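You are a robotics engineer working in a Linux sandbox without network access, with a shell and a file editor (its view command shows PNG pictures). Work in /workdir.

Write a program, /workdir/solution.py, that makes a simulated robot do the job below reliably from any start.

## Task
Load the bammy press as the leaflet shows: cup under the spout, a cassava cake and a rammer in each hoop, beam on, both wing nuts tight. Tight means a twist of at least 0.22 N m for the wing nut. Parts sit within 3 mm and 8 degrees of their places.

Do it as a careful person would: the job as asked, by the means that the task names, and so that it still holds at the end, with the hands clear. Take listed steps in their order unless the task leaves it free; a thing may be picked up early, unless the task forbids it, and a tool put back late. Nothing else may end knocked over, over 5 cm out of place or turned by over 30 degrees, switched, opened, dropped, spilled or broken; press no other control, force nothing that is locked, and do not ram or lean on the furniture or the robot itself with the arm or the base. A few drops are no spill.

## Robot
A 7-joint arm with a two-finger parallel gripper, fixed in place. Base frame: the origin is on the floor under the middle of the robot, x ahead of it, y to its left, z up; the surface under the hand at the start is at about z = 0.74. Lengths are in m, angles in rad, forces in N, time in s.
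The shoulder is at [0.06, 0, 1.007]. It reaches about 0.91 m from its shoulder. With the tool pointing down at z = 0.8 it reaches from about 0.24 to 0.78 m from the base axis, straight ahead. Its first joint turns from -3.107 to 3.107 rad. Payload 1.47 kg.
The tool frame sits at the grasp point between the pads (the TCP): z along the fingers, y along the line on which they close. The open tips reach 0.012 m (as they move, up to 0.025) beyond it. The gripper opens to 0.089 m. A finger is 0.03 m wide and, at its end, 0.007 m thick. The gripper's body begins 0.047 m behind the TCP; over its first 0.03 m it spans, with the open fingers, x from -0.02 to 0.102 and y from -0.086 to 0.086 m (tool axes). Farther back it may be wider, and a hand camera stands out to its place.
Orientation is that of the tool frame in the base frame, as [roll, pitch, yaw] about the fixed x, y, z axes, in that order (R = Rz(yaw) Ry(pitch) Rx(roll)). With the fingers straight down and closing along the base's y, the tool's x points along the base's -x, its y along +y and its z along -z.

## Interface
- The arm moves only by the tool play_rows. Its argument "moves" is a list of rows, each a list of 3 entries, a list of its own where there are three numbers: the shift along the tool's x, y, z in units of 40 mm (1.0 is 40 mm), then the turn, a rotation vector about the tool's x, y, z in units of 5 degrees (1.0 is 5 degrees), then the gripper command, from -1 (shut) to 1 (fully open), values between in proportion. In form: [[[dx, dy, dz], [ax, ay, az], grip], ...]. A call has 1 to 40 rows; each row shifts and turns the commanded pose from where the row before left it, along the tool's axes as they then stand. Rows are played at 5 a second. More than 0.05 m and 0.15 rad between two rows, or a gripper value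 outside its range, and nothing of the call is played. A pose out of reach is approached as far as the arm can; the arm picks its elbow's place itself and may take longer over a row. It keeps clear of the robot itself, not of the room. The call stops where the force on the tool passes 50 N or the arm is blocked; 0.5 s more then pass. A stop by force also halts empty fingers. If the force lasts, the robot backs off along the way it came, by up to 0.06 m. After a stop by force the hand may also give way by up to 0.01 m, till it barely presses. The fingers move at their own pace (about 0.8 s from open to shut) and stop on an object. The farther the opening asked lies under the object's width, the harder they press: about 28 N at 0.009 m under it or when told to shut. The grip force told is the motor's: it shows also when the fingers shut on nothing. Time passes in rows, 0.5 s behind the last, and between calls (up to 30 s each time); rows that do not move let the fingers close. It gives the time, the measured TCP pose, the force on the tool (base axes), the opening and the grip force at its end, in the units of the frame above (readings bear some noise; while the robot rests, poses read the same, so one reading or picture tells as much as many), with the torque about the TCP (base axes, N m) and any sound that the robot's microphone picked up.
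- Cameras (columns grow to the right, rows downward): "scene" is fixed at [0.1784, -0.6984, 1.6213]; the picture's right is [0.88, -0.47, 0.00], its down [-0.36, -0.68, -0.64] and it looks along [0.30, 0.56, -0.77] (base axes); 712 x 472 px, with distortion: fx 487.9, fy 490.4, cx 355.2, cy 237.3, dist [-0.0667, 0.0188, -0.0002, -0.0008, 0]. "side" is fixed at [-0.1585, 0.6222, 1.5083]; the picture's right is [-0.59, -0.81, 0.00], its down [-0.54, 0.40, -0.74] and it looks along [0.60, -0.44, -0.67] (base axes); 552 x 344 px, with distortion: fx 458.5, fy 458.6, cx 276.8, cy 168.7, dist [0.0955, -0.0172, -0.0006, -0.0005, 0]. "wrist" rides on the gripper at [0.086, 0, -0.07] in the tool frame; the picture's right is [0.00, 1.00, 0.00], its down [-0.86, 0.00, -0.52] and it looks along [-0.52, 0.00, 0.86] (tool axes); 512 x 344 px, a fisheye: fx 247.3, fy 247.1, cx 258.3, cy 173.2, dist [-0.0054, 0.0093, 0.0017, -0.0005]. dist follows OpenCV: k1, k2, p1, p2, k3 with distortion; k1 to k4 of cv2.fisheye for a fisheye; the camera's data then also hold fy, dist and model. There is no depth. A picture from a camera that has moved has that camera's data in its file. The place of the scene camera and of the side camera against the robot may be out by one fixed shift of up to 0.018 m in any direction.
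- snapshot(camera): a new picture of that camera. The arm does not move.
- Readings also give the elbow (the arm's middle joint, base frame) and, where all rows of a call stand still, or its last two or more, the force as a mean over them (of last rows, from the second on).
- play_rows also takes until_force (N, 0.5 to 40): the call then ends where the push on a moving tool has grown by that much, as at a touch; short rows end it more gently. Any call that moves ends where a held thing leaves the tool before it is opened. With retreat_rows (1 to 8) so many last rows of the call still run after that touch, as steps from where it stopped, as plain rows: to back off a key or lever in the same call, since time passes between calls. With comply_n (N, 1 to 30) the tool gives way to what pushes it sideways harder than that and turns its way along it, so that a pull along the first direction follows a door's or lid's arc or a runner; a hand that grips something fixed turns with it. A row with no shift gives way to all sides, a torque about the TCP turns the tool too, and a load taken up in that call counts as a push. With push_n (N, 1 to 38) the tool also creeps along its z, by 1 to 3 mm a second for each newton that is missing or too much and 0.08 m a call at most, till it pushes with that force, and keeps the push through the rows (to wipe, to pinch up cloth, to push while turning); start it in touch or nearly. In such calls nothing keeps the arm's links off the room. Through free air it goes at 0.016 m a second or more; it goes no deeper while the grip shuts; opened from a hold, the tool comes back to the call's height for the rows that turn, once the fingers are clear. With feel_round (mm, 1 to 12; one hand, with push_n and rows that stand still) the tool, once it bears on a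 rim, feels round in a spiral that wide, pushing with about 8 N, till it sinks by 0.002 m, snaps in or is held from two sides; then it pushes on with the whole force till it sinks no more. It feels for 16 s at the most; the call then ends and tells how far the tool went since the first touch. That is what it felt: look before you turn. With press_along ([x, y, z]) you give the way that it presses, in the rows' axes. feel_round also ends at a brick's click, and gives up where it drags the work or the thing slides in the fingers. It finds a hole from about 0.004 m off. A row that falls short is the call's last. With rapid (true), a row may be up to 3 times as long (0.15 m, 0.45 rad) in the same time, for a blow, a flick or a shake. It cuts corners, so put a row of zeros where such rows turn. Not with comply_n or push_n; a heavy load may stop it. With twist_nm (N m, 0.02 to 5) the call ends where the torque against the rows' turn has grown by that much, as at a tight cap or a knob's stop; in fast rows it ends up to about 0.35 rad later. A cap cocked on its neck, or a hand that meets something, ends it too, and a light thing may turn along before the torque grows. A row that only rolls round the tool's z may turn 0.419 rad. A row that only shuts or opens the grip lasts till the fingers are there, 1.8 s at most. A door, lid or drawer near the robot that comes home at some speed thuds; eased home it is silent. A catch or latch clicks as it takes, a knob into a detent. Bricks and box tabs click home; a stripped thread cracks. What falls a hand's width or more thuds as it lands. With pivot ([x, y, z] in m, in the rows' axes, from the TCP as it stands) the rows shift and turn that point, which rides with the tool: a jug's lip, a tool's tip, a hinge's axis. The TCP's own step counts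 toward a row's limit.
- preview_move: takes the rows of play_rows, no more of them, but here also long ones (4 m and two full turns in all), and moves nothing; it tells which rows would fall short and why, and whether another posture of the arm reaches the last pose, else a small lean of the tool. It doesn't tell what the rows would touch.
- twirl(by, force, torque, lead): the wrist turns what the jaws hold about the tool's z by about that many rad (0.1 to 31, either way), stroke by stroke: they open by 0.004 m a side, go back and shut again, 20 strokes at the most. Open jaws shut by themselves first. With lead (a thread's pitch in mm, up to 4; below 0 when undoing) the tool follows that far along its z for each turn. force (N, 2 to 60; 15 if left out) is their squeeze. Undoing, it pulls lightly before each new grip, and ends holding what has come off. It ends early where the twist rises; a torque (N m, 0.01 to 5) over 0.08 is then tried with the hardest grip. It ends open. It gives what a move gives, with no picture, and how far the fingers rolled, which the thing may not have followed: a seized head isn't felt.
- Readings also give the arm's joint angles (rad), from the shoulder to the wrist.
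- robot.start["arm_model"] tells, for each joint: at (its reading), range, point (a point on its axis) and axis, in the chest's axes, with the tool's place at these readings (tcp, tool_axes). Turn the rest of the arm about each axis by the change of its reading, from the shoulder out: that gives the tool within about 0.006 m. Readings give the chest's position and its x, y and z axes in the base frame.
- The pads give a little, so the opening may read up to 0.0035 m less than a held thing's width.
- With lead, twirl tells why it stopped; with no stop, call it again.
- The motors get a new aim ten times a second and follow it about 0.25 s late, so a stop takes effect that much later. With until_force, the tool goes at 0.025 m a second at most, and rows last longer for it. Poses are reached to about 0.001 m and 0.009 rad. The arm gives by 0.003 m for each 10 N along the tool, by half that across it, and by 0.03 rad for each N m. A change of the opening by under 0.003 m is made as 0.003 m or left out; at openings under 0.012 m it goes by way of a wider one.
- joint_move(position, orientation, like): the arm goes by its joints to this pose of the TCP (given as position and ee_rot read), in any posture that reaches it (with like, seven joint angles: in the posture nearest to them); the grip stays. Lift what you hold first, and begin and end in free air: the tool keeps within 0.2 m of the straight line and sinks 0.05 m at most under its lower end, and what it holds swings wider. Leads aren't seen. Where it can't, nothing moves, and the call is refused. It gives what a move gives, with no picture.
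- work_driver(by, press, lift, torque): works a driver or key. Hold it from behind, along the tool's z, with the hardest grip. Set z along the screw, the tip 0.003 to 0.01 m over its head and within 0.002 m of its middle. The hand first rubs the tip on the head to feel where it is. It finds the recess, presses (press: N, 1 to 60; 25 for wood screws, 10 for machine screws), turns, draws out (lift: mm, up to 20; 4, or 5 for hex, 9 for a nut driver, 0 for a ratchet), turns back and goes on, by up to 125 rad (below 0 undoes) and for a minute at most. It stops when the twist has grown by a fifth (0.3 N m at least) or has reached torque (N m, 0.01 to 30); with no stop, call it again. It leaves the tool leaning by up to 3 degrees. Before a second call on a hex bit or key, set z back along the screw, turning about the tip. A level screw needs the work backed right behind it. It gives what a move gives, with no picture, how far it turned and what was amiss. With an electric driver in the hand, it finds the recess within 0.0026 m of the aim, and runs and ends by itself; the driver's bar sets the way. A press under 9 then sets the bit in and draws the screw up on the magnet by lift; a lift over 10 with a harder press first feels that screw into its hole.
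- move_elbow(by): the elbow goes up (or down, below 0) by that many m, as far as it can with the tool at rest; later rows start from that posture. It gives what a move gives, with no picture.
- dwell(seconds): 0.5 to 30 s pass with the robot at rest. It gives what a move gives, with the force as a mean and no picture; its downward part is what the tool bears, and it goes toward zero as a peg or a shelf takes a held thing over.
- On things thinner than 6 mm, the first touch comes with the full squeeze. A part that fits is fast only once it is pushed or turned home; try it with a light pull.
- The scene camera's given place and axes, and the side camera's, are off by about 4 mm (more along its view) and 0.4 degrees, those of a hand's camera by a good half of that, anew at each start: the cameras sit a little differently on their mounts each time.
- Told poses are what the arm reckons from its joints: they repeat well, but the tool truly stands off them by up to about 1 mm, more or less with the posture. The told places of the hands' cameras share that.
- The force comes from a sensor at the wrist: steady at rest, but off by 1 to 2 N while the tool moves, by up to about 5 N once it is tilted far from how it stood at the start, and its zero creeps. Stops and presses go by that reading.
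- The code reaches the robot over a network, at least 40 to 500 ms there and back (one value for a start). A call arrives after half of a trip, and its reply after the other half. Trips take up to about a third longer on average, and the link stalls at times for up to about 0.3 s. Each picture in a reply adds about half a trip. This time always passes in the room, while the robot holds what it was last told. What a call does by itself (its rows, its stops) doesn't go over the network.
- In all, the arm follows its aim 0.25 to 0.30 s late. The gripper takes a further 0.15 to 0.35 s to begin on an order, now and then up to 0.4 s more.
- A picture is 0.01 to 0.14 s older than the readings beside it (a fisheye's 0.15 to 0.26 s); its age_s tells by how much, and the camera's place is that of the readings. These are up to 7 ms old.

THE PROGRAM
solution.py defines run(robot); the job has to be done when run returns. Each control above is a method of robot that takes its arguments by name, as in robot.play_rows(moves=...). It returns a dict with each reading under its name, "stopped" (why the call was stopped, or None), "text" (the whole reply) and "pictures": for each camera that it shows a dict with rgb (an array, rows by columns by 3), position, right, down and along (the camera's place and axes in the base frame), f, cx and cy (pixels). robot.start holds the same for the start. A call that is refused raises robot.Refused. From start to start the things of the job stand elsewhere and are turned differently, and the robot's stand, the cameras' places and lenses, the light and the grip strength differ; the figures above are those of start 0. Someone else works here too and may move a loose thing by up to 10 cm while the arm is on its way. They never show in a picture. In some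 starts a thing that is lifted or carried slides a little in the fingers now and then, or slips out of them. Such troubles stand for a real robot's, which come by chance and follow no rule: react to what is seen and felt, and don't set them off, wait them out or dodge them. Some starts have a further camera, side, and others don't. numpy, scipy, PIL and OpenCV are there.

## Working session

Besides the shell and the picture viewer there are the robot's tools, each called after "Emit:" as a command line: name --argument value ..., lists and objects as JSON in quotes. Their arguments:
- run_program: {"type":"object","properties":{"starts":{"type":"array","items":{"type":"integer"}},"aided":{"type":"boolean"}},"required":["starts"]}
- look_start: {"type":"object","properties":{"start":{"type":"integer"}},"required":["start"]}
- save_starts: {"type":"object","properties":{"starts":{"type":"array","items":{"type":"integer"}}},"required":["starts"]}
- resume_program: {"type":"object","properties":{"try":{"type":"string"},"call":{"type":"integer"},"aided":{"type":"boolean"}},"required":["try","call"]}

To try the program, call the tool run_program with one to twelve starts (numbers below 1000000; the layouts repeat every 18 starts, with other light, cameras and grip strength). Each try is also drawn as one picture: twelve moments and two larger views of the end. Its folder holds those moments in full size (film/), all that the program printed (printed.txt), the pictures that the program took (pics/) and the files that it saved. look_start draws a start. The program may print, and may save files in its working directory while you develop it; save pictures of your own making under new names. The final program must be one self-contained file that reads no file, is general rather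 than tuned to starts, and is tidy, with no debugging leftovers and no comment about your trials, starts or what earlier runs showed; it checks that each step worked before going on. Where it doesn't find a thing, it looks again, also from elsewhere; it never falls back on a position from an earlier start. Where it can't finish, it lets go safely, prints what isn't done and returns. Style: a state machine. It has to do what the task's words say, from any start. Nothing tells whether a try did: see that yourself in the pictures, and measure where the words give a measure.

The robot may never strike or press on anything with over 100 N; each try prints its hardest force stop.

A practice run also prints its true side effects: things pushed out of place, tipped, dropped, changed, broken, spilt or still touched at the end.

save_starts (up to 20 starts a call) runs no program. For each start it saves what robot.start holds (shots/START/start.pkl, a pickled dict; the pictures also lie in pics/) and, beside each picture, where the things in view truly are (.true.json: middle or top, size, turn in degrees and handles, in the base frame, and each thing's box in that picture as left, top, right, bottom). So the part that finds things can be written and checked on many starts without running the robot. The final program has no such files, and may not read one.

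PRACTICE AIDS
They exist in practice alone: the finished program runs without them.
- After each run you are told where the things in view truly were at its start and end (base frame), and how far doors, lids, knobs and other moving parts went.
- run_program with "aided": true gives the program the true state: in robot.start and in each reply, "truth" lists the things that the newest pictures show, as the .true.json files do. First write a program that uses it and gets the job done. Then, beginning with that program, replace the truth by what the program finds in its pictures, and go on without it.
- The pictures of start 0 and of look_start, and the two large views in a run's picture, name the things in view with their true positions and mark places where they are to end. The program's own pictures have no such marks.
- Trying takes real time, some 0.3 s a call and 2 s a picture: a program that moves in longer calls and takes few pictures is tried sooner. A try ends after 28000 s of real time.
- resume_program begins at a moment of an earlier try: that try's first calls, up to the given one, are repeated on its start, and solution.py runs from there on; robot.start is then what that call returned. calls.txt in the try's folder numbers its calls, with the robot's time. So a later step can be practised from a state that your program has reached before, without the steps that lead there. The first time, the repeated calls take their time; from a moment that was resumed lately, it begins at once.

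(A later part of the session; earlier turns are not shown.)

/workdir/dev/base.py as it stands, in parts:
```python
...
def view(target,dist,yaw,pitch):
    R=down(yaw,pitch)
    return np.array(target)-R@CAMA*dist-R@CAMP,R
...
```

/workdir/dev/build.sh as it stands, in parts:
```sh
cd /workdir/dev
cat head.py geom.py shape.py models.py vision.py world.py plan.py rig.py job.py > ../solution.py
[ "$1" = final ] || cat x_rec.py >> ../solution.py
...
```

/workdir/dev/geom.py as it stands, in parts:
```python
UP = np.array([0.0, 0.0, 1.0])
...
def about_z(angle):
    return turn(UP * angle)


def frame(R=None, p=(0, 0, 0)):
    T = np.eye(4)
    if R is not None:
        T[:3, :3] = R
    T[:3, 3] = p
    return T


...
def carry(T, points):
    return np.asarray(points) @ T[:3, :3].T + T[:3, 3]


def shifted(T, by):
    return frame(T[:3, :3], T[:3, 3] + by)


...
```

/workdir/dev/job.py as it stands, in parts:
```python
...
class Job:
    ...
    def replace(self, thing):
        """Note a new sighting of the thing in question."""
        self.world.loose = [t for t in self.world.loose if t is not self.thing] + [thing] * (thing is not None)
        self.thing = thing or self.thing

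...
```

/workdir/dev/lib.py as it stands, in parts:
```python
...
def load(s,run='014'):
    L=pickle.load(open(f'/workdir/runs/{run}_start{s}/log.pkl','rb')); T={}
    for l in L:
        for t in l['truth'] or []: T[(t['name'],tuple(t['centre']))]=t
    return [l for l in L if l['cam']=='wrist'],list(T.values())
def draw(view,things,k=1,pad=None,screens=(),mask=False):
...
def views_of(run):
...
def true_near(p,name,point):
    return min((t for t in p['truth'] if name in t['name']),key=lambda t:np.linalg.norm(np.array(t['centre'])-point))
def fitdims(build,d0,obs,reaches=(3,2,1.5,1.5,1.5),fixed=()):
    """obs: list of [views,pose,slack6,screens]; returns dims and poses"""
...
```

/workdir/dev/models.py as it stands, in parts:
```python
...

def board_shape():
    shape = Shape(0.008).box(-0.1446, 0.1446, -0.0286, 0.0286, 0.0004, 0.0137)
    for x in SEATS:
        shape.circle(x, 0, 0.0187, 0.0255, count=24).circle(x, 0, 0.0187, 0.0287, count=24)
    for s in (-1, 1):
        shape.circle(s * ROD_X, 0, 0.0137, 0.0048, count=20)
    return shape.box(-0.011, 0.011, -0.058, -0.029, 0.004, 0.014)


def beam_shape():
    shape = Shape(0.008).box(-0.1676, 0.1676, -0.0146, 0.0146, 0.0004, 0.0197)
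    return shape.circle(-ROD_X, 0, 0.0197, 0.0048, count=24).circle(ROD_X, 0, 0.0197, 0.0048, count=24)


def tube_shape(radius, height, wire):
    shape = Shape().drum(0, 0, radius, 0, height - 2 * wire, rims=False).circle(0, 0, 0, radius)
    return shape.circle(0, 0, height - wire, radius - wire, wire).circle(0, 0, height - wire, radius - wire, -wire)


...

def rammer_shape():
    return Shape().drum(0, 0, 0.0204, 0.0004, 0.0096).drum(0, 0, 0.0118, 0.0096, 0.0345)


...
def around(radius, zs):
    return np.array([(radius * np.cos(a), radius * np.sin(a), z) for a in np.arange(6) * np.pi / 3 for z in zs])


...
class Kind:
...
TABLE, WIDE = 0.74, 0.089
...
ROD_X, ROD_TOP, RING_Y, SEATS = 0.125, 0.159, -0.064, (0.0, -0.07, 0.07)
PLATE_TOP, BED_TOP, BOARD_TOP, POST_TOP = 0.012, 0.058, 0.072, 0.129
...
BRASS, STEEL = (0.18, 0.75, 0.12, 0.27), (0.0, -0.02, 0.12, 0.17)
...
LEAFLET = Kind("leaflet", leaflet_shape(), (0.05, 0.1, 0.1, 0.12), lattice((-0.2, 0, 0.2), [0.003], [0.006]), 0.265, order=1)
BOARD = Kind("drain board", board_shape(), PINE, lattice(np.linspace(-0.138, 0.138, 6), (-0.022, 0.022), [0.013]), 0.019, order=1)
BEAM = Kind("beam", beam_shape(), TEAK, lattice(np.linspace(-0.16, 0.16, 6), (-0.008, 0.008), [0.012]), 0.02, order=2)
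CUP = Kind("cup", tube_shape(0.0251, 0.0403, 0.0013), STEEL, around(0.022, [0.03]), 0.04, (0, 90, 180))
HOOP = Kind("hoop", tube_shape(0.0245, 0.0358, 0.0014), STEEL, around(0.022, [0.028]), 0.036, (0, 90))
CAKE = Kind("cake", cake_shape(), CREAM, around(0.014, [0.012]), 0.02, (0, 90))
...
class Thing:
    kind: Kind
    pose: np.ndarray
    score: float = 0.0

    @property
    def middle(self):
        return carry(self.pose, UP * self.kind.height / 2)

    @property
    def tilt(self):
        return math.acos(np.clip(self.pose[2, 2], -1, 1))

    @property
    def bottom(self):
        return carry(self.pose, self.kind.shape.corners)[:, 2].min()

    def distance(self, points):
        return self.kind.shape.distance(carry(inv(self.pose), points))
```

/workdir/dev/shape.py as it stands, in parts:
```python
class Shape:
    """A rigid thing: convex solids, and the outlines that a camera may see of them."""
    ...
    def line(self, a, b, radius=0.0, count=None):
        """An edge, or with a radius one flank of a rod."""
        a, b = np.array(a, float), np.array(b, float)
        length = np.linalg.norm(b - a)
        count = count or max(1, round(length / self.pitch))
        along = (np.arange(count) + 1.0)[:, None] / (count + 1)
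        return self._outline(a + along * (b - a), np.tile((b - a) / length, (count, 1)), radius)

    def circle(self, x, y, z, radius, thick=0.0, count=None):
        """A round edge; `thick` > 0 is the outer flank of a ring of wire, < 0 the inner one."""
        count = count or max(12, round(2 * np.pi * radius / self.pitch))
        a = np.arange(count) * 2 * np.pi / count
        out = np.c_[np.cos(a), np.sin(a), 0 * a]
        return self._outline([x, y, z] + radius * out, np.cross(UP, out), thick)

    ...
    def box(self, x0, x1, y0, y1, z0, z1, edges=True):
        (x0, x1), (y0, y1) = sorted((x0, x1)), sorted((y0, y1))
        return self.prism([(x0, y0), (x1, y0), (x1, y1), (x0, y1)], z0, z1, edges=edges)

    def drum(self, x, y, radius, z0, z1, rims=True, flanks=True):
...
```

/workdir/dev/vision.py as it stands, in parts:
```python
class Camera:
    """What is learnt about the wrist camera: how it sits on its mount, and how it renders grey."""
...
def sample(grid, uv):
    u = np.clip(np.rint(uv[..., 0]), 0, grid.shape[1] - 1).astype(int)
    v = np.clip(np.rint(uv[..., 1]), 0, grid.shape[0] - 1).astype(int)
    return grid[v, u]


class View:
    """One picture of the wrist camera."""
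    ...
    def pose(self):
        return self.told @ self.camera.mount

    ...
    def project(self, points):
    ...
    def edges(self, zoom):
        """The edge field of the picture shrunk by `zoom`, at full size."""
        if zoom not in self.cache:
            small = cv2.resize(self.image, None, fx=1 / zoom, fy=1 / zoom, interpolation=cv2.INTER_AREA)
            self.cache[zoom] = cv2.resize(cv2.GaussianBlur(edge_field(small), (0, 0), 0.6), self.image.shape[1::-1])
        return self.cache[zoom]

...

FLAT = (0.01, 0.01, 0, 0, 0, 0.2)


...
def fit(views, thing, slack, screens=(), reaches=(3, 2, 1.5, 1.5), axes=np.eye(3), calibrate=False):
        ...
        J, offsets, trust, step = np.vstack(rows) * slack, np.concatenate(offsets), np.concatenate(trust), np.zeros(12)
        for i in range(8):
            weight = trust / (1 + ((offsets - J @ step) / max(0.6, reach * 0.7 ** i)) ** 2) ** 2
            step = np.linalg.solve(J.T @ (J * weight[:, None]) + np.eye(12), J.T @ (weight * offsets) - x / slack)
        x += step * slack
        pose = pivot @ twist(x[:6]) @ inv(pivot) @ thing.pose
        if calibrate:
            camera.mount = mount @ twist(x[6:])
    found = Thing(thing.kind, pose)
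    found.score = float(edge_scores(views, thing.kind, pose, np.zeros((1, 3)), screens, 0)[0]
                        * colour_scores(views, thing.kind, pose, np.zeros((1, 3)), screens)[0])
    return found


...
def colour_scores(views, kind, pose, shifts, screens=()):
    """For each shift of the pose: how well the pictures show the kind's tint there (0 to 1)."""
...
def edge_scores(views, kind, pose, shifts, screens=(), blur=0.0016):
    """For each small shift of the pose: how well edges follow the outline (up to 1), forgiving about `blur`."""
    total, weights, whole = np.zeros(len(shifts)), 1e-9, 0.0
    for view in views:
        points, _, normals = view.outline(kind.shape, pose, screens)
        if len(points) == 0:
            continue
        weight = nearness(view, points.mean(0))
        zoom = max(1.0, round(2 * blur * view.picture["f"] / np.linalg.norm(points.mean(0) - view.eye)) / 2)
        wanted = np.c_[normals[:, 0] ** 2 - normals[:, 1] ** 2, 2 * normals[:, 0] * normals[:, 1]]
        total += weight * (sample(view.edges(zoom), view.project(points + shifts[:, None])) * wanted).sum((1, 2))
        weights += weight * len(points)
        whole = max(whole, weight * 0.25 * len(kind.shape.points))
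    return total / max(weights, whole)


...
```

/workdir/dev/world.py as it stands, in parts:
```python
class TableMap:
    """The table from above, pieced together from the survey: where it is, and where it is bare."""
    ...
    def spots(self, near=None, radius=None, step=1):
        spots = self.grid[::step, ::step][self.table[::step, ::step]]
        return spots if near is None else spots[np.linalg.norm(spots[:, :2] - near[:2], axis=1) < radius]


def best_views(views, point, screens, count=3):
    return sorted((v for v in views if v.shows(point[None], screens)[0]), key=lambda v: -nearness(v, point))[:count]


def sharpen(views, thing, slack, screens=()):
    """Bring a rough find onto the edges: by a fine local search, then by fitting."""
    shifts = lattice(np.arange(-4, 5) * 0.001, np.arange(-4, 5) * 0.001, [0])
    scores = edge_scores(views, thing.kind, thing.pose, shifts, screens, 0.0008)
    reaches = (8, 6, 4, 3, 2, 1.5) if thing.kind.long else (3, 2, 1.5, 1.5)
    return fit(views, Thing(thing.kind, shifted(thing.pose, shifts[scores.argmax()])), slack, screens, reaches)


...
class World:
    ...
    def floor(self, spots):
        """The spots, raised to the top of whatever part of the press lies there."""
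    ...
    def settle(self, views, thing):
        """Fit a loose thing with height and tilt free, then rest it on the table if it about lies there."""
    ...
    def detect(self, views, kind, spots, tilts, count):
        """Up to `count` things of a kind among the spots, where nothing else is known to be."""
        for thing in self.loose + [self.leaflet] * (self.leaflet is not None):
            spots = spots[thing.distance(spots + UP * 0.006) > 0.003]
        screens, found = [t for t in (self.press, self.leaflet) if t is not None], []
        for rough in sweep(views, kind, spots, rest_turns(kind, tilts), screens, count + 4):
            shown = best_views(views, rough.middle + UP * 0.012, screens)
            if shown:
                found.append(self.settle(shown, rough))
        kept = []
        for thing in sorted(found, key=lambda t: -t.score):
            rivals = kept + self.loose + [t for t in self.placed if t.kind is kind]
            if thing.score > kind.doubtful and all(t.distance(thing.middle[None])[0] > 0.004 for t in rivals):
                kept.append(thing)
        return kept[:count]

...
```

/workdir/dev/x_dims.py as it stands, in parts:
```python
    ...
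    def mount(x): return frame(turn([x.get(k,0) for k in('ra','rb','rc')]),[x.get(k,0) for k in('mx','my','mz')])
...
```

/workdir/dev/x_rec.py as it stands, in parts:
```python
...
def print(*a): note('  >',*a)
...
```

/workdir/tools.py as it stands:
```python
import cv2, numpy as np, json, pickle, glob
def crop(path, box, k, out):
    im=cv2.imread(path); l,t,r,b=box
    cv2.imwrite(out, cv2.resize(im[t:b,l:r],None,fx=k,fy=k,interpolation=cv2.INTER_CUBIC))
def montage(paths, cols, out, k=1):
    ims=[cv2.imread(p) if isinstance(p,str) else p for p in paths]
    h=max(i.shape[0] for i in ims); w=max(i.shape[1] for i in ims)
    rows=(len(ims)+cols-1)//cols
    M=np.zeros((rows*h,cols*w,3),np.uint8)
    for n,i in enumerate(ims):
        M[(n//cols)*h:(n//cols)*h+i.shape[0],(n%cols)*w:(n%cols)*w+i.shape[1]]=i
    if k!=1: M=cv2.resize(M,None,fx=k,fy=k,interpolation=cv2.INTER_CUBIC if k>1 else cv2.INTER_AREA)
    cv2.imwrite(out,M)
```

View /workdir/v/a.png

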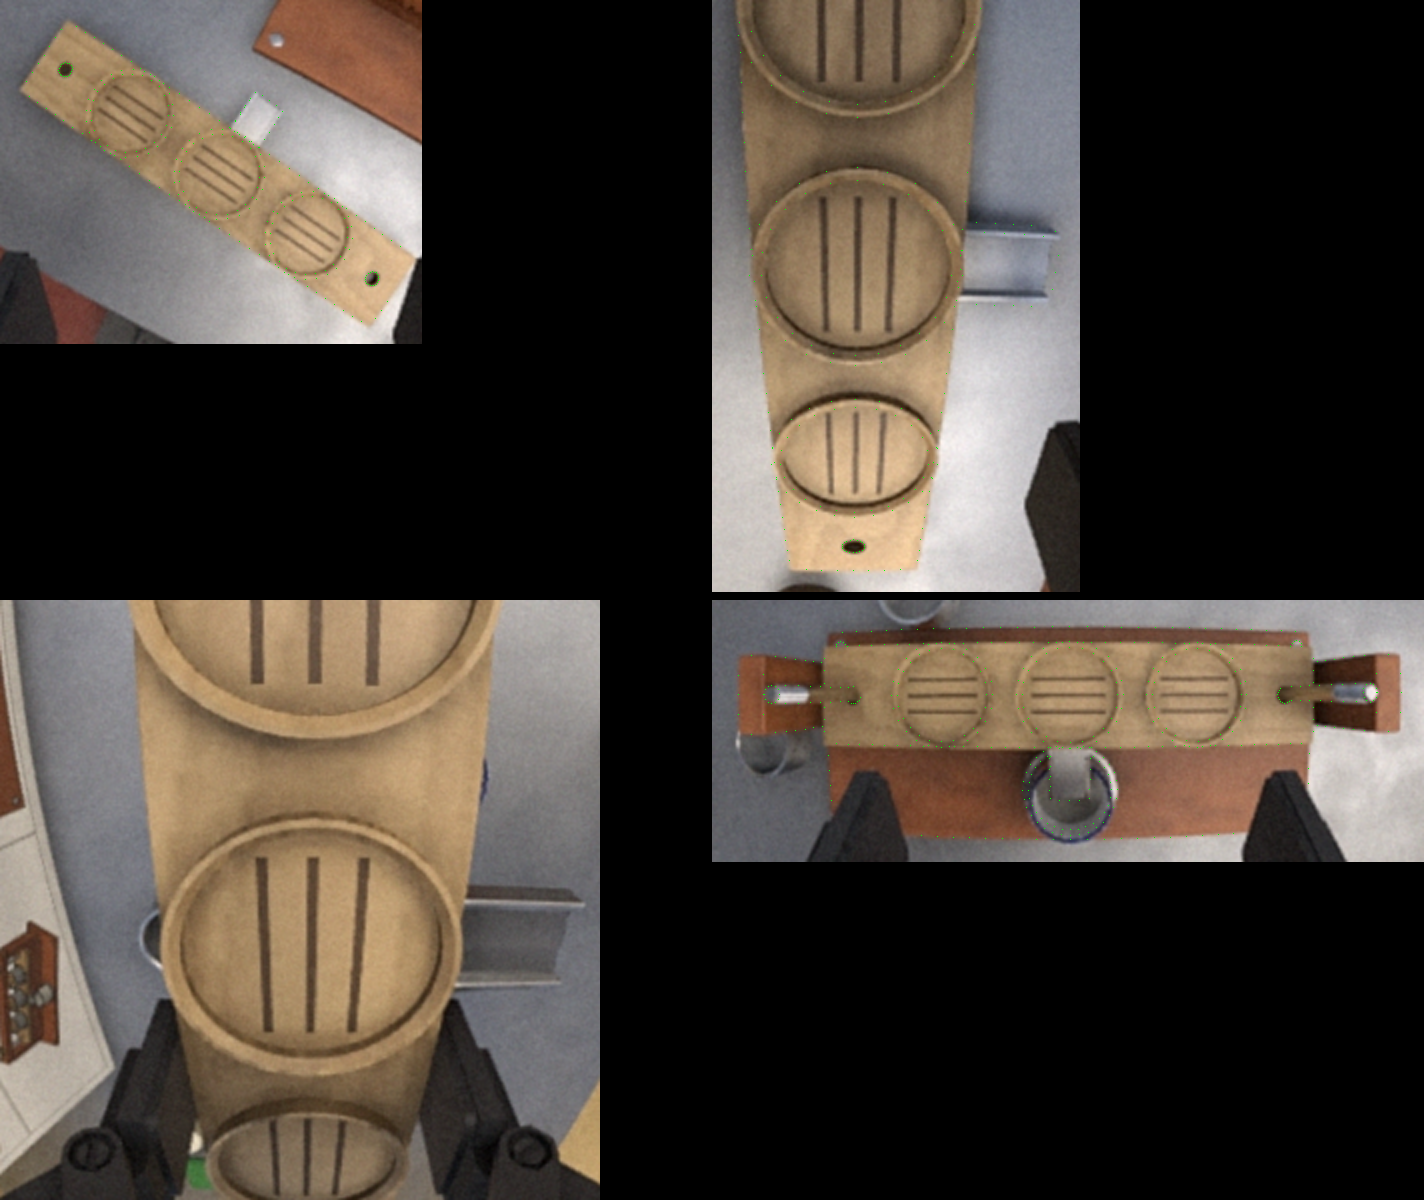

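```bash
cd /workdir/dev; python -c "
from lib import *
V,pics,W,log=views_of('015_start0')
def board(L,w,h,ri,ro,hr,seat,gy,gw,gl,hole,rod,sx,sy,sz,sw):
    s=Shape(0.008).box(-L,L,-w,w,0.0004,h,edges=False)
    for z in (0.0004,h):
        for k in (-1,1): s.line((-L,k*w,z),(L,k*w,z),count=30).line((k*L,-w,z),(k*L,w,z),count=8)
    for x in (-seat,0,seat):
        s.circle(x,0,hr,ri,count=24).circle(x,0,hr,ro,count=24)
        for y in (-gy,0,gy):
            for k in (-1,1): s.line((x-gl,y+k*gw,h),(x+gl,y+k*gw,h),count=3).line((x+k*gl,y-gw,h),(x+k*gl,y+gw,h),count=1)
    for k in (-1,1): s.circle(k*rod,0,h,hole,count=20).line((k*sx,-w,sz),(k*sx,-sy,sz),count=6)
    s.line((-sx,-sy,sw),(sx,-sy,sw),count=4)
    return s
d0=dict(L=.1446,w=.0286,h=.0137,ri=.0255,ro=.0287,hr=.0187,seat=.07,gy=.01,gw=.001,gl=.018,hole=.0048,rod=.125,sx=.0105,sy=.058,sz=.014,sw=.009)
b=sharpen([V(41),V(42)],Thing(BOARD,frame(about_z(np.radians(83)),(0.359,0.1564,0.7396))),FLAT)
pb=Thing(BOARD,W.press.pose@frame(p=(0,0,BED_TOP))); pb=sharpen([V(46)],pb,FLAT)
g=[r for n,k,r in log if n=='play_rows']
hp=shifted(b.pose,UP*0.045)
O=[[[V(41),V(42)],b.pose,np.array([.002,.002,.0001,0,0,.02]),()],[[V(46)],pb.pose,np.array([.002,.002,.0001,0,0,.02]),[W.press]],[[V(43)],hp,np.array([.002,.002,.002,0.003,0.003,.02]),()]]
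d,Ps=fitdims(board,d0,O,(5,4,3,2,1.5,1.5,1.5)); k=Kind('b',board(**d),STEEL,around(.02,[.02]),.019)
montage([draw(V(42),[Thing(k,Ps[0])],3,8)[:900],draw(V(43),[Thing(k,Ps[2])],3,8)[:900]],2,'/workdir/v/a.png')
print((Ps[2]-hp)*1000)
"
```

```text
inl 0.573 L=143.80(0.22) w=28.75(0.05) h=15.30(0.18) ri=24.68(0.05) ro=28.20(0.05) hr=18.72(0.18) seat=69.23(0.08) gy=8.94(0.03) gw=1.03(0.03) gl=19.88(0.06) hole=4.53(0.09) rod=124.20(0.18) sx=10.18(0.06) sy=56.67(0.32) sz=11.36(0.22) sw=9.42(0.56)
[[ 0.715   0.0853 -0.2368  0.2521]
 [-0.0852  0.715  -0.028   0.6705]
 [ 0.0559 -0.2318 -0.     -0.1309]
 [ 0.      0.      0.      0.    ]]
```

View /workdir/v/a.png

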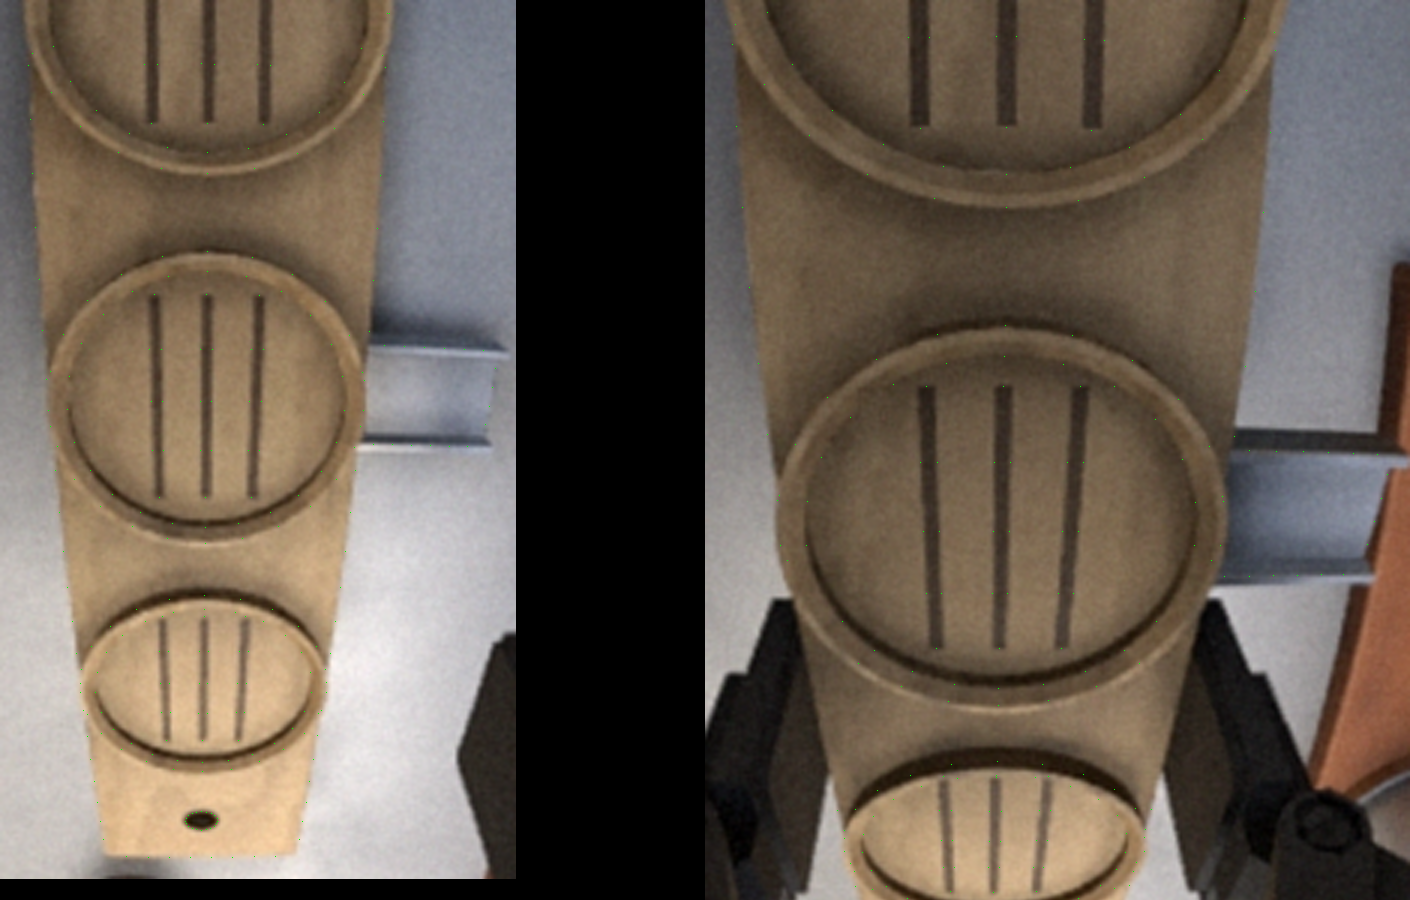

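```bash
cd /workdir/dev; python -c "
from lib import *
V,pics,W,log=views_of('015_start0')
cam=V(41).camera; print(W.press.pose[:3,3]*1000, cam.mount[:3,3]*1000)
def board(h,hg,seat,gy,gw,gl,hole,rod):
    s=Shape(0.008).box(-.144,.144,-.028,.028,0.0004,0.012,edges=False)
    for x in (-seat,0,seat):
        for y in (-gy,0,gy):
            for k in (-1,1): s.line((x-gl,y+k*gw,hg),(x+gl,y+k*gw,hg),count=5).line((x+k*gl,y-gw,hg),(x+k*gl,y+gw,hg),count=1)
    for k in (-1,1): s.circle(k*rod,0,hg,hole,count=20)
    return s
d0=dict(h=.014,hg=.0145,seat=.07,gy=.009,gw=.001,gl=.02,hole=.0046,rod=.125)
b=sharpen([V(41),V(42)],Thing(BOARD,frame(about_z(np.radians(83)),(0.359,0.1564,0.7396))),FLAT)
pb=Thing(BOARD,W.press.pose@frame(p=(0,0,BED_TOP))); pb=sharpen([V(46)],pb,FLAT)
for vs in ([41],[42],[41,42],[46],[57],[119]):
    p=b if vs[0]<46 else pb
    print(vs,end=' '); fitdims(board,d0,[[[V(i) for i in vs],p.pose,np.array([.002,.002,0,0,0,.02]),[W.press]*(p is pb)]],(3,2,1.5,1.5,1.5),fixed=('h','rod') if vs!=[41,42] else ('h',))
    print(vs,end=' '); fitdims(board,d0,[[[V(i) for i in vs],p.pose,np.array([.002,.002,0,0,0,.02]),[W.press]*(p is pb)]],(3,2,1.5,1.5,1.5),fixed=('h','rod','seat'))
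print({k:v for k,v in pics[41]['pic'].items() if k!='rgb'})
"
```

```text
[543.8471   0.972  739.6021] [-2.2884  1.1822 -2.0781]
[41] inl 0.948 hg=13.91(0.39) seat=69.88(0.28) gy=9.02(0.08) gw=1.49(0.07) gl=19.92(0.22) hole=4.44(0.12)
[41] inl 0.951 hg=13.86(0.38) gy=9.03(0.08) gw=1.48(0.07) gl=19.91(0.23) hole=4.45(0.11)
[42] inl 0.892 hg=14.16(0.22) seat=70.06(0.20) gy=9.00(0.05) gw=0.98(0.04) gl=20.07(0.11) hole=4.58(0.13)
[42] inl 0.891 hg=14.21(0.17) gy=9.00(0.05) gw=0.98(0.04) gl=20.05(0.09) hole=4.56(0.13)
[41, 42] inl 0.741 hg=14.45(0.27) seat=69.85(0.18) gy=8.99(0.05) gw=1.02(0.04) gl=19.99(0.10) hole=4.49(0.09) rod=124.78(0.23)
[41, 42] inl 0.743 hg=14.20(0.14) gy=9.01(0.04) gw=1.02(0.04) gl=20.04(0.08) hole=4.50(0.09)
[46] inl 0.905 hg=14.42(0.51) seat=69.94(0.24) gy=8.91(0.08) gw=1.26(0.06) gl=19.90(0.17) hole=5.03(0.16)
[46] inl 0.906 hg=14.34(0.42) gy=8.91(0.07) gw=1.26(0.06) gl=19.90(0.17) hole=5.01(0.16)
[57] inl 0.913 hg=14.35(0.38) seat=70.17(0.20) gy=8.95(0.07) gw=1.09(0.05) gl=20.02(0.15) hole=5.09(0.14)
[57] inl 0.908 hg=14.54(0.31) gy=8.94(0.07) gw=1.09(0.05) gl=20.00(0.16) hole=5.13(0.13)
[119] inl 0.938 hg=14.27(0.38) seat=70.13(0.19) gy=9.06(0.06) gw=1.14(0.05) gl=20.10(0.14) hole=5.02(0.14)
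[119] inl 0.934 hg=14.44(0.30) gy=9.05(0.06) gw=1.14(0.05) gl=20.06(0.14) hole=5.05(0.13)
{'position': array([0.3606, 0.1575, 1.0683]), 'right': array([ 0.4621, -0.8868,  0.0028]), 'down': array([-0.8868, -0.4621,  0.0072]), 'along': array([-0.005 , -0.0058, -1.    ]), 'f': 247.3, 'cx': 258.3, 'cy': 173.2, 'fy': 247.1, 'dist': array([-0.0054,  0.0093,  0.0017, -0.0005]), 'model': 'fisheye', 'age_s': 0.227}
```

```bash
cd /workdir/dev; python -c "
from lib import *
V,pics,W,log=views_of('015_start0')
def board(L,w,h,ro,hr,sx,sy,sz,sw,ri,hi):
    s=Shape(0.008).box(-L,L,-w,w,0.0004,h,edges=False); hg=.0143
    for k in (-1,1): s.line((-L,k*w,h),(L,k*w,h),count=30).line((k*L,-w,h),(k*L,w,h),count=8)
    for x in (-.07,0,.07):
        s.circle(x,0,hr,ro,count=24).circle(x,0,hi,ri,count=24)
        for y in (-.009,0,.009):
            for k in (-1,1): s.line((x-.02,y+k*.001,hg),(x+.02,y+k*.001,hg),count=8).line((x+k*.02,y-.0005,hg),(x+k*.02,y+.0005,hg),count=3)
    for k in (-1,1): s.circle(k*.125,0,hg,.0046,count=20).line((k*sx,-w,sz),(k*sx,-sy,sz),count=6)
    s.line((-sx,-sy,sw),(sx,-sy,sw),count=4)
    return s
d0=dict(L=.145,w=.029,h=.014,ro=.0287,hr=.0187,sx=.0105,sy=.058,sz=.013,sw=.007,ri=.025,hi=.015)
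b=sharpen([V(41),V(42)],Thing(BOARD,frame(about_z(np.radians(83)),(0.359,0.1564,0.7396))),FLAT)
pb=Thing(BOARD,W.press.pose@frame(p=(0,0,BED_TOP))); pb=sharpen([V(46)],pb,FLAT)
O=[[[V(41),V(42)],b.pose,np.array([.002,.002,0,0,0,.02]),()],[[V(46)],pb.pose,np.array([.002,.002,0,0,0,.02]),[W.press]],[[V(43)],shifted(b.pose,UP*0.045),np.array([.002,.002,.002,0.003,0.003,.02]),()]]
d,Ps=fitdims(board,d0,O,(3,2,1.5,1.5,1.5))
d,Ps=fitdims(board,d0,O,(3,2,1.5,1.5,1.5),fixed=('h',))
print(pics[41]['truth'][1] , pics[46]['truth'][1])
"
```

```text
inl 0.668 L=145.19(0.23) w=29.04(0.07) h=13.79(0.26) ro=28.51(0.03) hr=19.16(0.10) sx=10.96(0.06) sy=56.86(0.32) sz=11.81(0.15) sw=8.72(0.55) ri=24.62(0.05) hi=14.96(0.10)
inl 0.668 L=145.04(0.15) w=29.00(0.04) ro=28.51(0.03) hr=19.16(0.10) sx=10.96(0.06) sy=56.86(0.32) sz=11.82(0.15) sw=8.72(0.55) ri=24.62(0.05) hi=14.97(0.10)
{'name': 'drain board', 'centre': [0.375, 0.154, 0.749], 'size': [0.29, 0.087, 0.019], 'yaw': 83.0, 'tilt': 0, 'foot_top_z': [0.74, 0.759]} {'name': 'drain board', 'centre': [0.53, 0.001, 0.807], 'size': [0.29, 0.087, 0.019], 'yaw': -90.0, 'tilt': 0, 'foot_top_z': [0.798, 0.817]}
```

```bash
cd /workdir/dev; python - <<'E'
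import re
def sub(f,a,b,n=1):
    s=open(f).read(); assert s.count(a)>=1,(f,a); open(f,'w').write(s.replace(a,b) if n==0 else s.replace(a,b,n))
s=open('models.py').read()
i=s.index('def board_shape'); j=s.index('def beam_shape')
s=s[:i]+'''def board_shape():
    shape = Shape(0.008).box(-0.1448, 0.1448, -0.0289, 0.0289, 0.0004, 0.0139)
    for x in SEATS:
        shape.circle(x, 0, 0.019, 0.0285, count=24)
        for groove in (-0.009, 0, 0.009):
            for s in (-1, 1):
                shape.line((x - 0.02, groove + s * 0.001, 0.0143), (x + 0.02, groove + s * 0.001, 0.0143), count=2)
                shape.line((x + s * 0.02, groove - 0.0005, 0.0143), (x + s * 0.02, groove + 0.0005, 0.0143), count=2)
    for s in (-1, 1):
        shape.circle(s * ROD_X, 0, 0.0143, 0.0046, count=20).line((s * 0.011, -0.031, 0.012), (s * 0.011, -0.057, 0.012), count=7)
    shape.line((-0.011, -0.057, 0.009), (0.011, -0.057, 0.009), count=5)
    return shape.box(-0.0108, 0.0108, -0.057, -0.029, 0.005, 0.009, edges=False)


'''+s[j:]
i=s.index('def tube_shape'); j=s.index('def rammer_shape')
s=s[:i]+'''def tube_shape(radius, bore, height):
    return Shape(0.003).drum(0, 0, radius, 0, height).circle(0, 0, height, bore)


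def cake_shape():
    return Shape(0.003).drum(0, 0, 0.0204, 0.0026, 0.0175).drum(0, 0, 0.018, 0, 0.0202, flanks=False)


'''+s[j:]
s=s.replace('tube_shape(0.0251, 0.0403, 0.0013)','tube_shape(0.0255, 0.0226, 0.04)').replace('tube_shape(0.0245, 0.0358, 0.0014)','tube_shape(0.0245, 0.0222, 0.0362)')
s=s.replace('''    score: float = 0.0

''','''    score: float = 0.0  # how well edges and colour bear it out
    edges: float = 0.0  # the edges' part in that

''')
open('models.py','w').write(s)
sub('vision.py','''    found = Thing(thing.kind, pose)
    found.score = float(edge_scores(views, thing.kind, pose, np.zeros((1, 3)), screens, 0)[0]
                        * colour_scores(views, thing.kind, pose, np.zeros((1, 3)), screens)[0])
    return found
''','''    edges = edge_scores(views, thing.kind, pose, HERE, screens, 0)[0]
    return Thing(thing.kind, pose, edges * colour_scores(views, thing.kind, pose, HERE, screens)[0], edges)
''')
sub('vision.py','FLAT = (0.01, 0.01, 0, 0, 0, 0.2)\n','FLAT, HERE = (0.01, 0.01, 0, 0, 0, 0.2), np.zeros((1, 3))\n')
sub('vision.py','''        total += weight * (sample(view.edges(zoom), view.project(points + shifts[:, None])) * wanted).sum((1, 2))
''','''        support = (sample(view.edges(zoom), view.project(points + shifts[:, None])) * wanted).sum(2)
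        bearing = np.floor(np.arctan2(wanted[:, 1], wanted[:, 0]) * 2 / np.pi) % 4
        weakest = np.min([support[:, bearing == b].mean(1) for b in range(4) if (bearing == b).mean() > 0.1], 0)
        total += weight * len(points) * (support.mean(1) + weakest) / 2
''')
sub('vision.py','''"""For each small shift of the pose: how well edges follow the outline (up to 1), forgiving about `blur`."""''',
 '''"""For each small shift of the pose: how well edges of every bearing follow the outline (up to 1), forgiving about `blur`."""''')
sub('world.py','''        for thing in sorted(found, key=lambda t: -t.score):''','''        for thing in sorted(found, key=lambda t: -t.score * (1 - t.tilt / 20)):''')
E
cat x_stock.py; cat > x_s15.py <<'E'
from lib import *
V,pics,W,log=views_of('015_start0')
W.leaflet=Thing(LEAFLET,W.press.pose@frame(about_z(0.04),(-0.032,0.162,0)))
def rep(F): print([('%s %s tilt %.0f %.2f'%(t.kind.name,(t.middle*1000).round(),np.degrees(t.tilt),t.score)) for t in F])
for idx,k,last in (((21,22,23),CUP,(0.65,-0.11,0.74)),((27,28,29),CUP,(0.62,-0.11,0.74)),((48,49,50),HOOP,(0.63,0.08,0.74))):
    rep(W.detect([V(i) for i in idx],k,W.floor(W.map.spots(np.array(last),0.25)),k.rests,4))
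W.placed+=[Thing(BOARD,W.press.pose@frame(p=(0,0,BED_TOP))),Thing(CUP,W.press.pose@frame(p=(0,RING_Y,PLATE_TOP)))]
for idx in ((58,59,60),(62,63,64),(67,68,69)):
    rep(W.detect([V(i) for i in idx],HOOP,W.floor(W.map.spots(np.array((0.57,-0.02,0.74)),0.25)),HOOP.rests,4))
E
python x_s15.py
```

```text
from lib import *
class Fake:
    Refused=KeyError
ims=[]
for s in map(int,sys.argv[1:]):
    L,T=load(s); f=Fake(); f.start=pickle.load(open(f'/workdir/shots/{s}/start.pkl','rb')); job=Job(f); it=iter(L[1:])
    job.rig.jaws=job.rig.swing=lambda *a:None; job.rig.look=lambda:View(next(it)['pic'],0.089,job.rig.camera)
    t0=time.time(); job.survey(); t1=time.time(); job.take_stock(); w=job.world
    o=[]
    for t in w.loose:
        e,nm=min((np.linalg.norm(np.array(x['centre'][:2])-t.middle[:2]),x['name']) for x in T)
        o.append('%s%.2f%s'%(t.kind.name[-3:],t.score,'' if e<0.018 and t.kind.name in nm else '(WRONG %s)'%nm))
    print(s,'%.0fs %.0fs'%(t1-t0,time.time()-t1),len(o),' '.join(o),'leaf',(inv(w.press.pose)@w.leaflet.pose)[:2,3],'%.2f'%w.leaflet.score)
    ims.append(draw(best_views(job.views,w.leaflet.pose[:3,3],[])[0],[w.leaflet]+w.loose))
montage(ims,3,'../v/a.png')
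['cup [641. -50. 760.] tilt 0 0.48', 'cup [633.  84. 756.] tilt 2 0.38']
['cup [624.  99. 755.] tilt 6 0.41', 'cup [675.  95. 760.] tilt 180 0.45']
['hoop [613. 103. 758.] tilt 0 0.54', 'hoop [509. 221. 758.] tilt 0 0.51', 'hoop [456.   0. 776.] tilt 96 0.30']
['hoop [548.   1. 831.] tilt 9 0.39']
['hoop [549.   2. 833.] tilt 10 0.31']
[]
```

```bash
cd /workdir/dev; python -c "
from lib import *
ims=[]
for s in range(9):
    L,T=load(s); cam=Camera(); V=[View(l['pic'],0.089,cam) for l in L[1:]]
    for nm in ('cup','hoop'):
        t=[t for t in T if nm in t['name']][0]; c=np.array(t['centre']); v=best_views(V,c,())[0]; u=v.project(c).astype(int)
        ims.append(cv2.resize(v.picture['rgb'][max(0,u[1]-28):u[1]+28,u[0]-28:u[0]+28,::-1],None,fx=3,fy=3,interpolation=cv2.INTER_CUBIC))
montage(ims,6,'/workdir/v/a.png')
"
```

```text
(no output)
```

View /workdir/v/a.png

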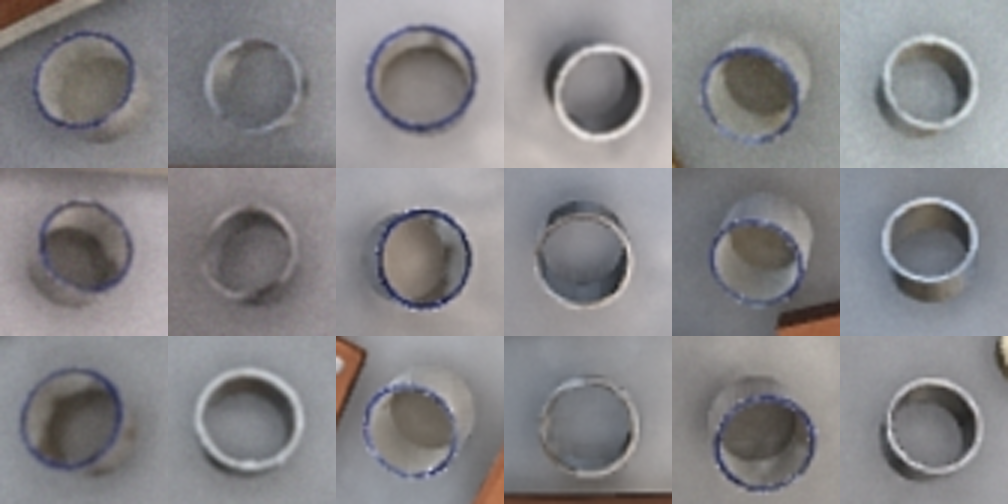

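```bash
cd /workdir/dev; python -c "
from lib import *
ring=lambda r,z:np.array([(r*np.cos(a),r*np.sin(a),z) for a in np.arange(12)*np.pi/6])
for s in range(9):
    L,T=load(s); cam=Camera(); V=[View(l['pic'],0.089,cam) for l in L[1:]]; cam.grey=TableMap(V[:11],TABLE).grey; o=''
    for nm,k in (('cup',CUP),('hoop',HOOP)):
        t=[t for t in T if nm in t['name']][0]; c=np.array(t['centre']); vs=best_views(V[:11],c,()); th=sharpen(vs,Thing(k,frame(p=c-UP*k.height/2)),FLAT)
        C=np.vstack([sample(v.colours-cam.grey,v.project(carry(th.pose,ring(0.024 if k is CUP else .0233,k.height)))) for v in vs[:2]])
        o+=' %s e%.2f rg %s gb %s'%(nm,th.edges,np.percentile(C[:,0],[10,50,90]).round(2),np.percentile(C[:,1],[10,50,90]).round(2))
    print(s,o)
V,pics,W,log=views_of('015_start0')
for i,nm,k in ((19,'cup',CUP),(24,'cup',CUP),(25,'cup',CUP),(40,'cup',CUP),(51,'hoop',HOOP),(119,'hoop',HOOP),(124,'hoop',HOOP),(125,'hoop',HOOP),(58,'hoop',HOOP)):
    v=V(i); t=true_near(pics[i],nm,v.eye+v.pose[:3,2]*.2); th=W.settle([v],Thing(k,frame(p=np.array(t['centre'])-UP*k.height/2)))
    C=sample(v.colours-v.camera.grey,v.project(carry(th.pose,ring(0.024 if k is CUP else .0233,k.height))))
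    print(i,' %s e%.2f rg %s gb %s'%(nm,th.edges,np.percentile(C[:,0],[10,50,90]).round(2),np.percentile(C[:,1],[10,50,90]).round(2)))
"
```

```text
0  cup e0.57 rg [-0.02 -0.01  0.01] gb [-0.17 -0.14 -0.03] hoop e0.51 rg [-0.04 -0.02 -0.01] gb [-0.07 -0.05 -0.02]
1  cup e0.76 rg [-0.02 -0.01  0.  ] gb [-0.21 -0.16 -0.11] hoop e0.54 rg [-0.02 -0.    0.  ] gb [-0.02  0.01  0.03]
2  cup e0.54 rg [-0.02 -0.    0.02] gb [-0.16 -0.1  -0.06] hoop e0.57 rg [-0.03 -0.01 -0.  ] gb [-0.04 -0.02 -0.  ]
3  cup e0.51 rg [-0.01 -0.    0.02] gb [-0.11 -0.07 -0.04] hoop e0.49 rg [-0.01 -0.    0.02] gb [-0.01 -0.    0.01]
4  cup e0.58 rg [0.   0.02 0.05] gb [-0.16 -0.09 -0.01] hoop e0.47 rg [0.01 0.02 0.04] gb [-0.    0.02  0.05]
5  cup e0.44 rg [-0.04 -0.01  0.04] gb [-0.16 -0.11  0.02] hoop e0.62 rg [-0.06 -0.04 -0.02] gb [-0.07 -0.05 -0.02]
6  cup e0.61 rg [-0.02 -0.    0.02] gb [-0.2  -0.12 -0.08] hoop e0.64 rg [-0.02 -0.02 -0.  ] gb [-0.02 -0.01  0.  ]
7  cup e0.52 rg [-0.02 -0.01  0.02] gb [-0.17 -0.12 -0.08] hoop e0.55 rg [-0.01  0.01  0.02] gb [-0.01  0.    0.03]
8  cup e0.49 rg [-0.02 -0.01 -0.  ] gb [-0.17 -0.13 -0.09] hoop e0.62 rg [-0.02 -0.01  0.  ] gb [-0.03 -0.02  0.01]
19  cup e0.80 rg [-0.05 -0.03  0.01] gb [-0.3  -0.27 -0.21]
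24  cup e0.72 rg [-0.03 -0.02  0.  ] gb [-0.25 -0.19 -0.15]
25  cup e0.51 rg [-0.08 -0.03  0.04] gb [-0.35 -0.3  -0.26]
40  cup e0.78 rg [-0.06 -0.02  0.  ] gb [-0.42 -0.35 -0.31]
51  hoop e0.47 rg [-0.01 -0.    0.03] gb [-0.05 -0.01  0.02]
119  hoop e0.86 rg [-0.01  0.01  0.04] gb [-0.    0.03  0.04]
124  hoop e0.77 rg [0.01 0.04 0.05] gb [0.02 0.04 0.06]
125  hoop e0.51 rg [-0.03 -0.    0.03] gb [-0.08 -0.03  0.02]
58  hoop e0.72 rg [0.02 0.04 0.05] gb [0.03 0.05 0.06]
```

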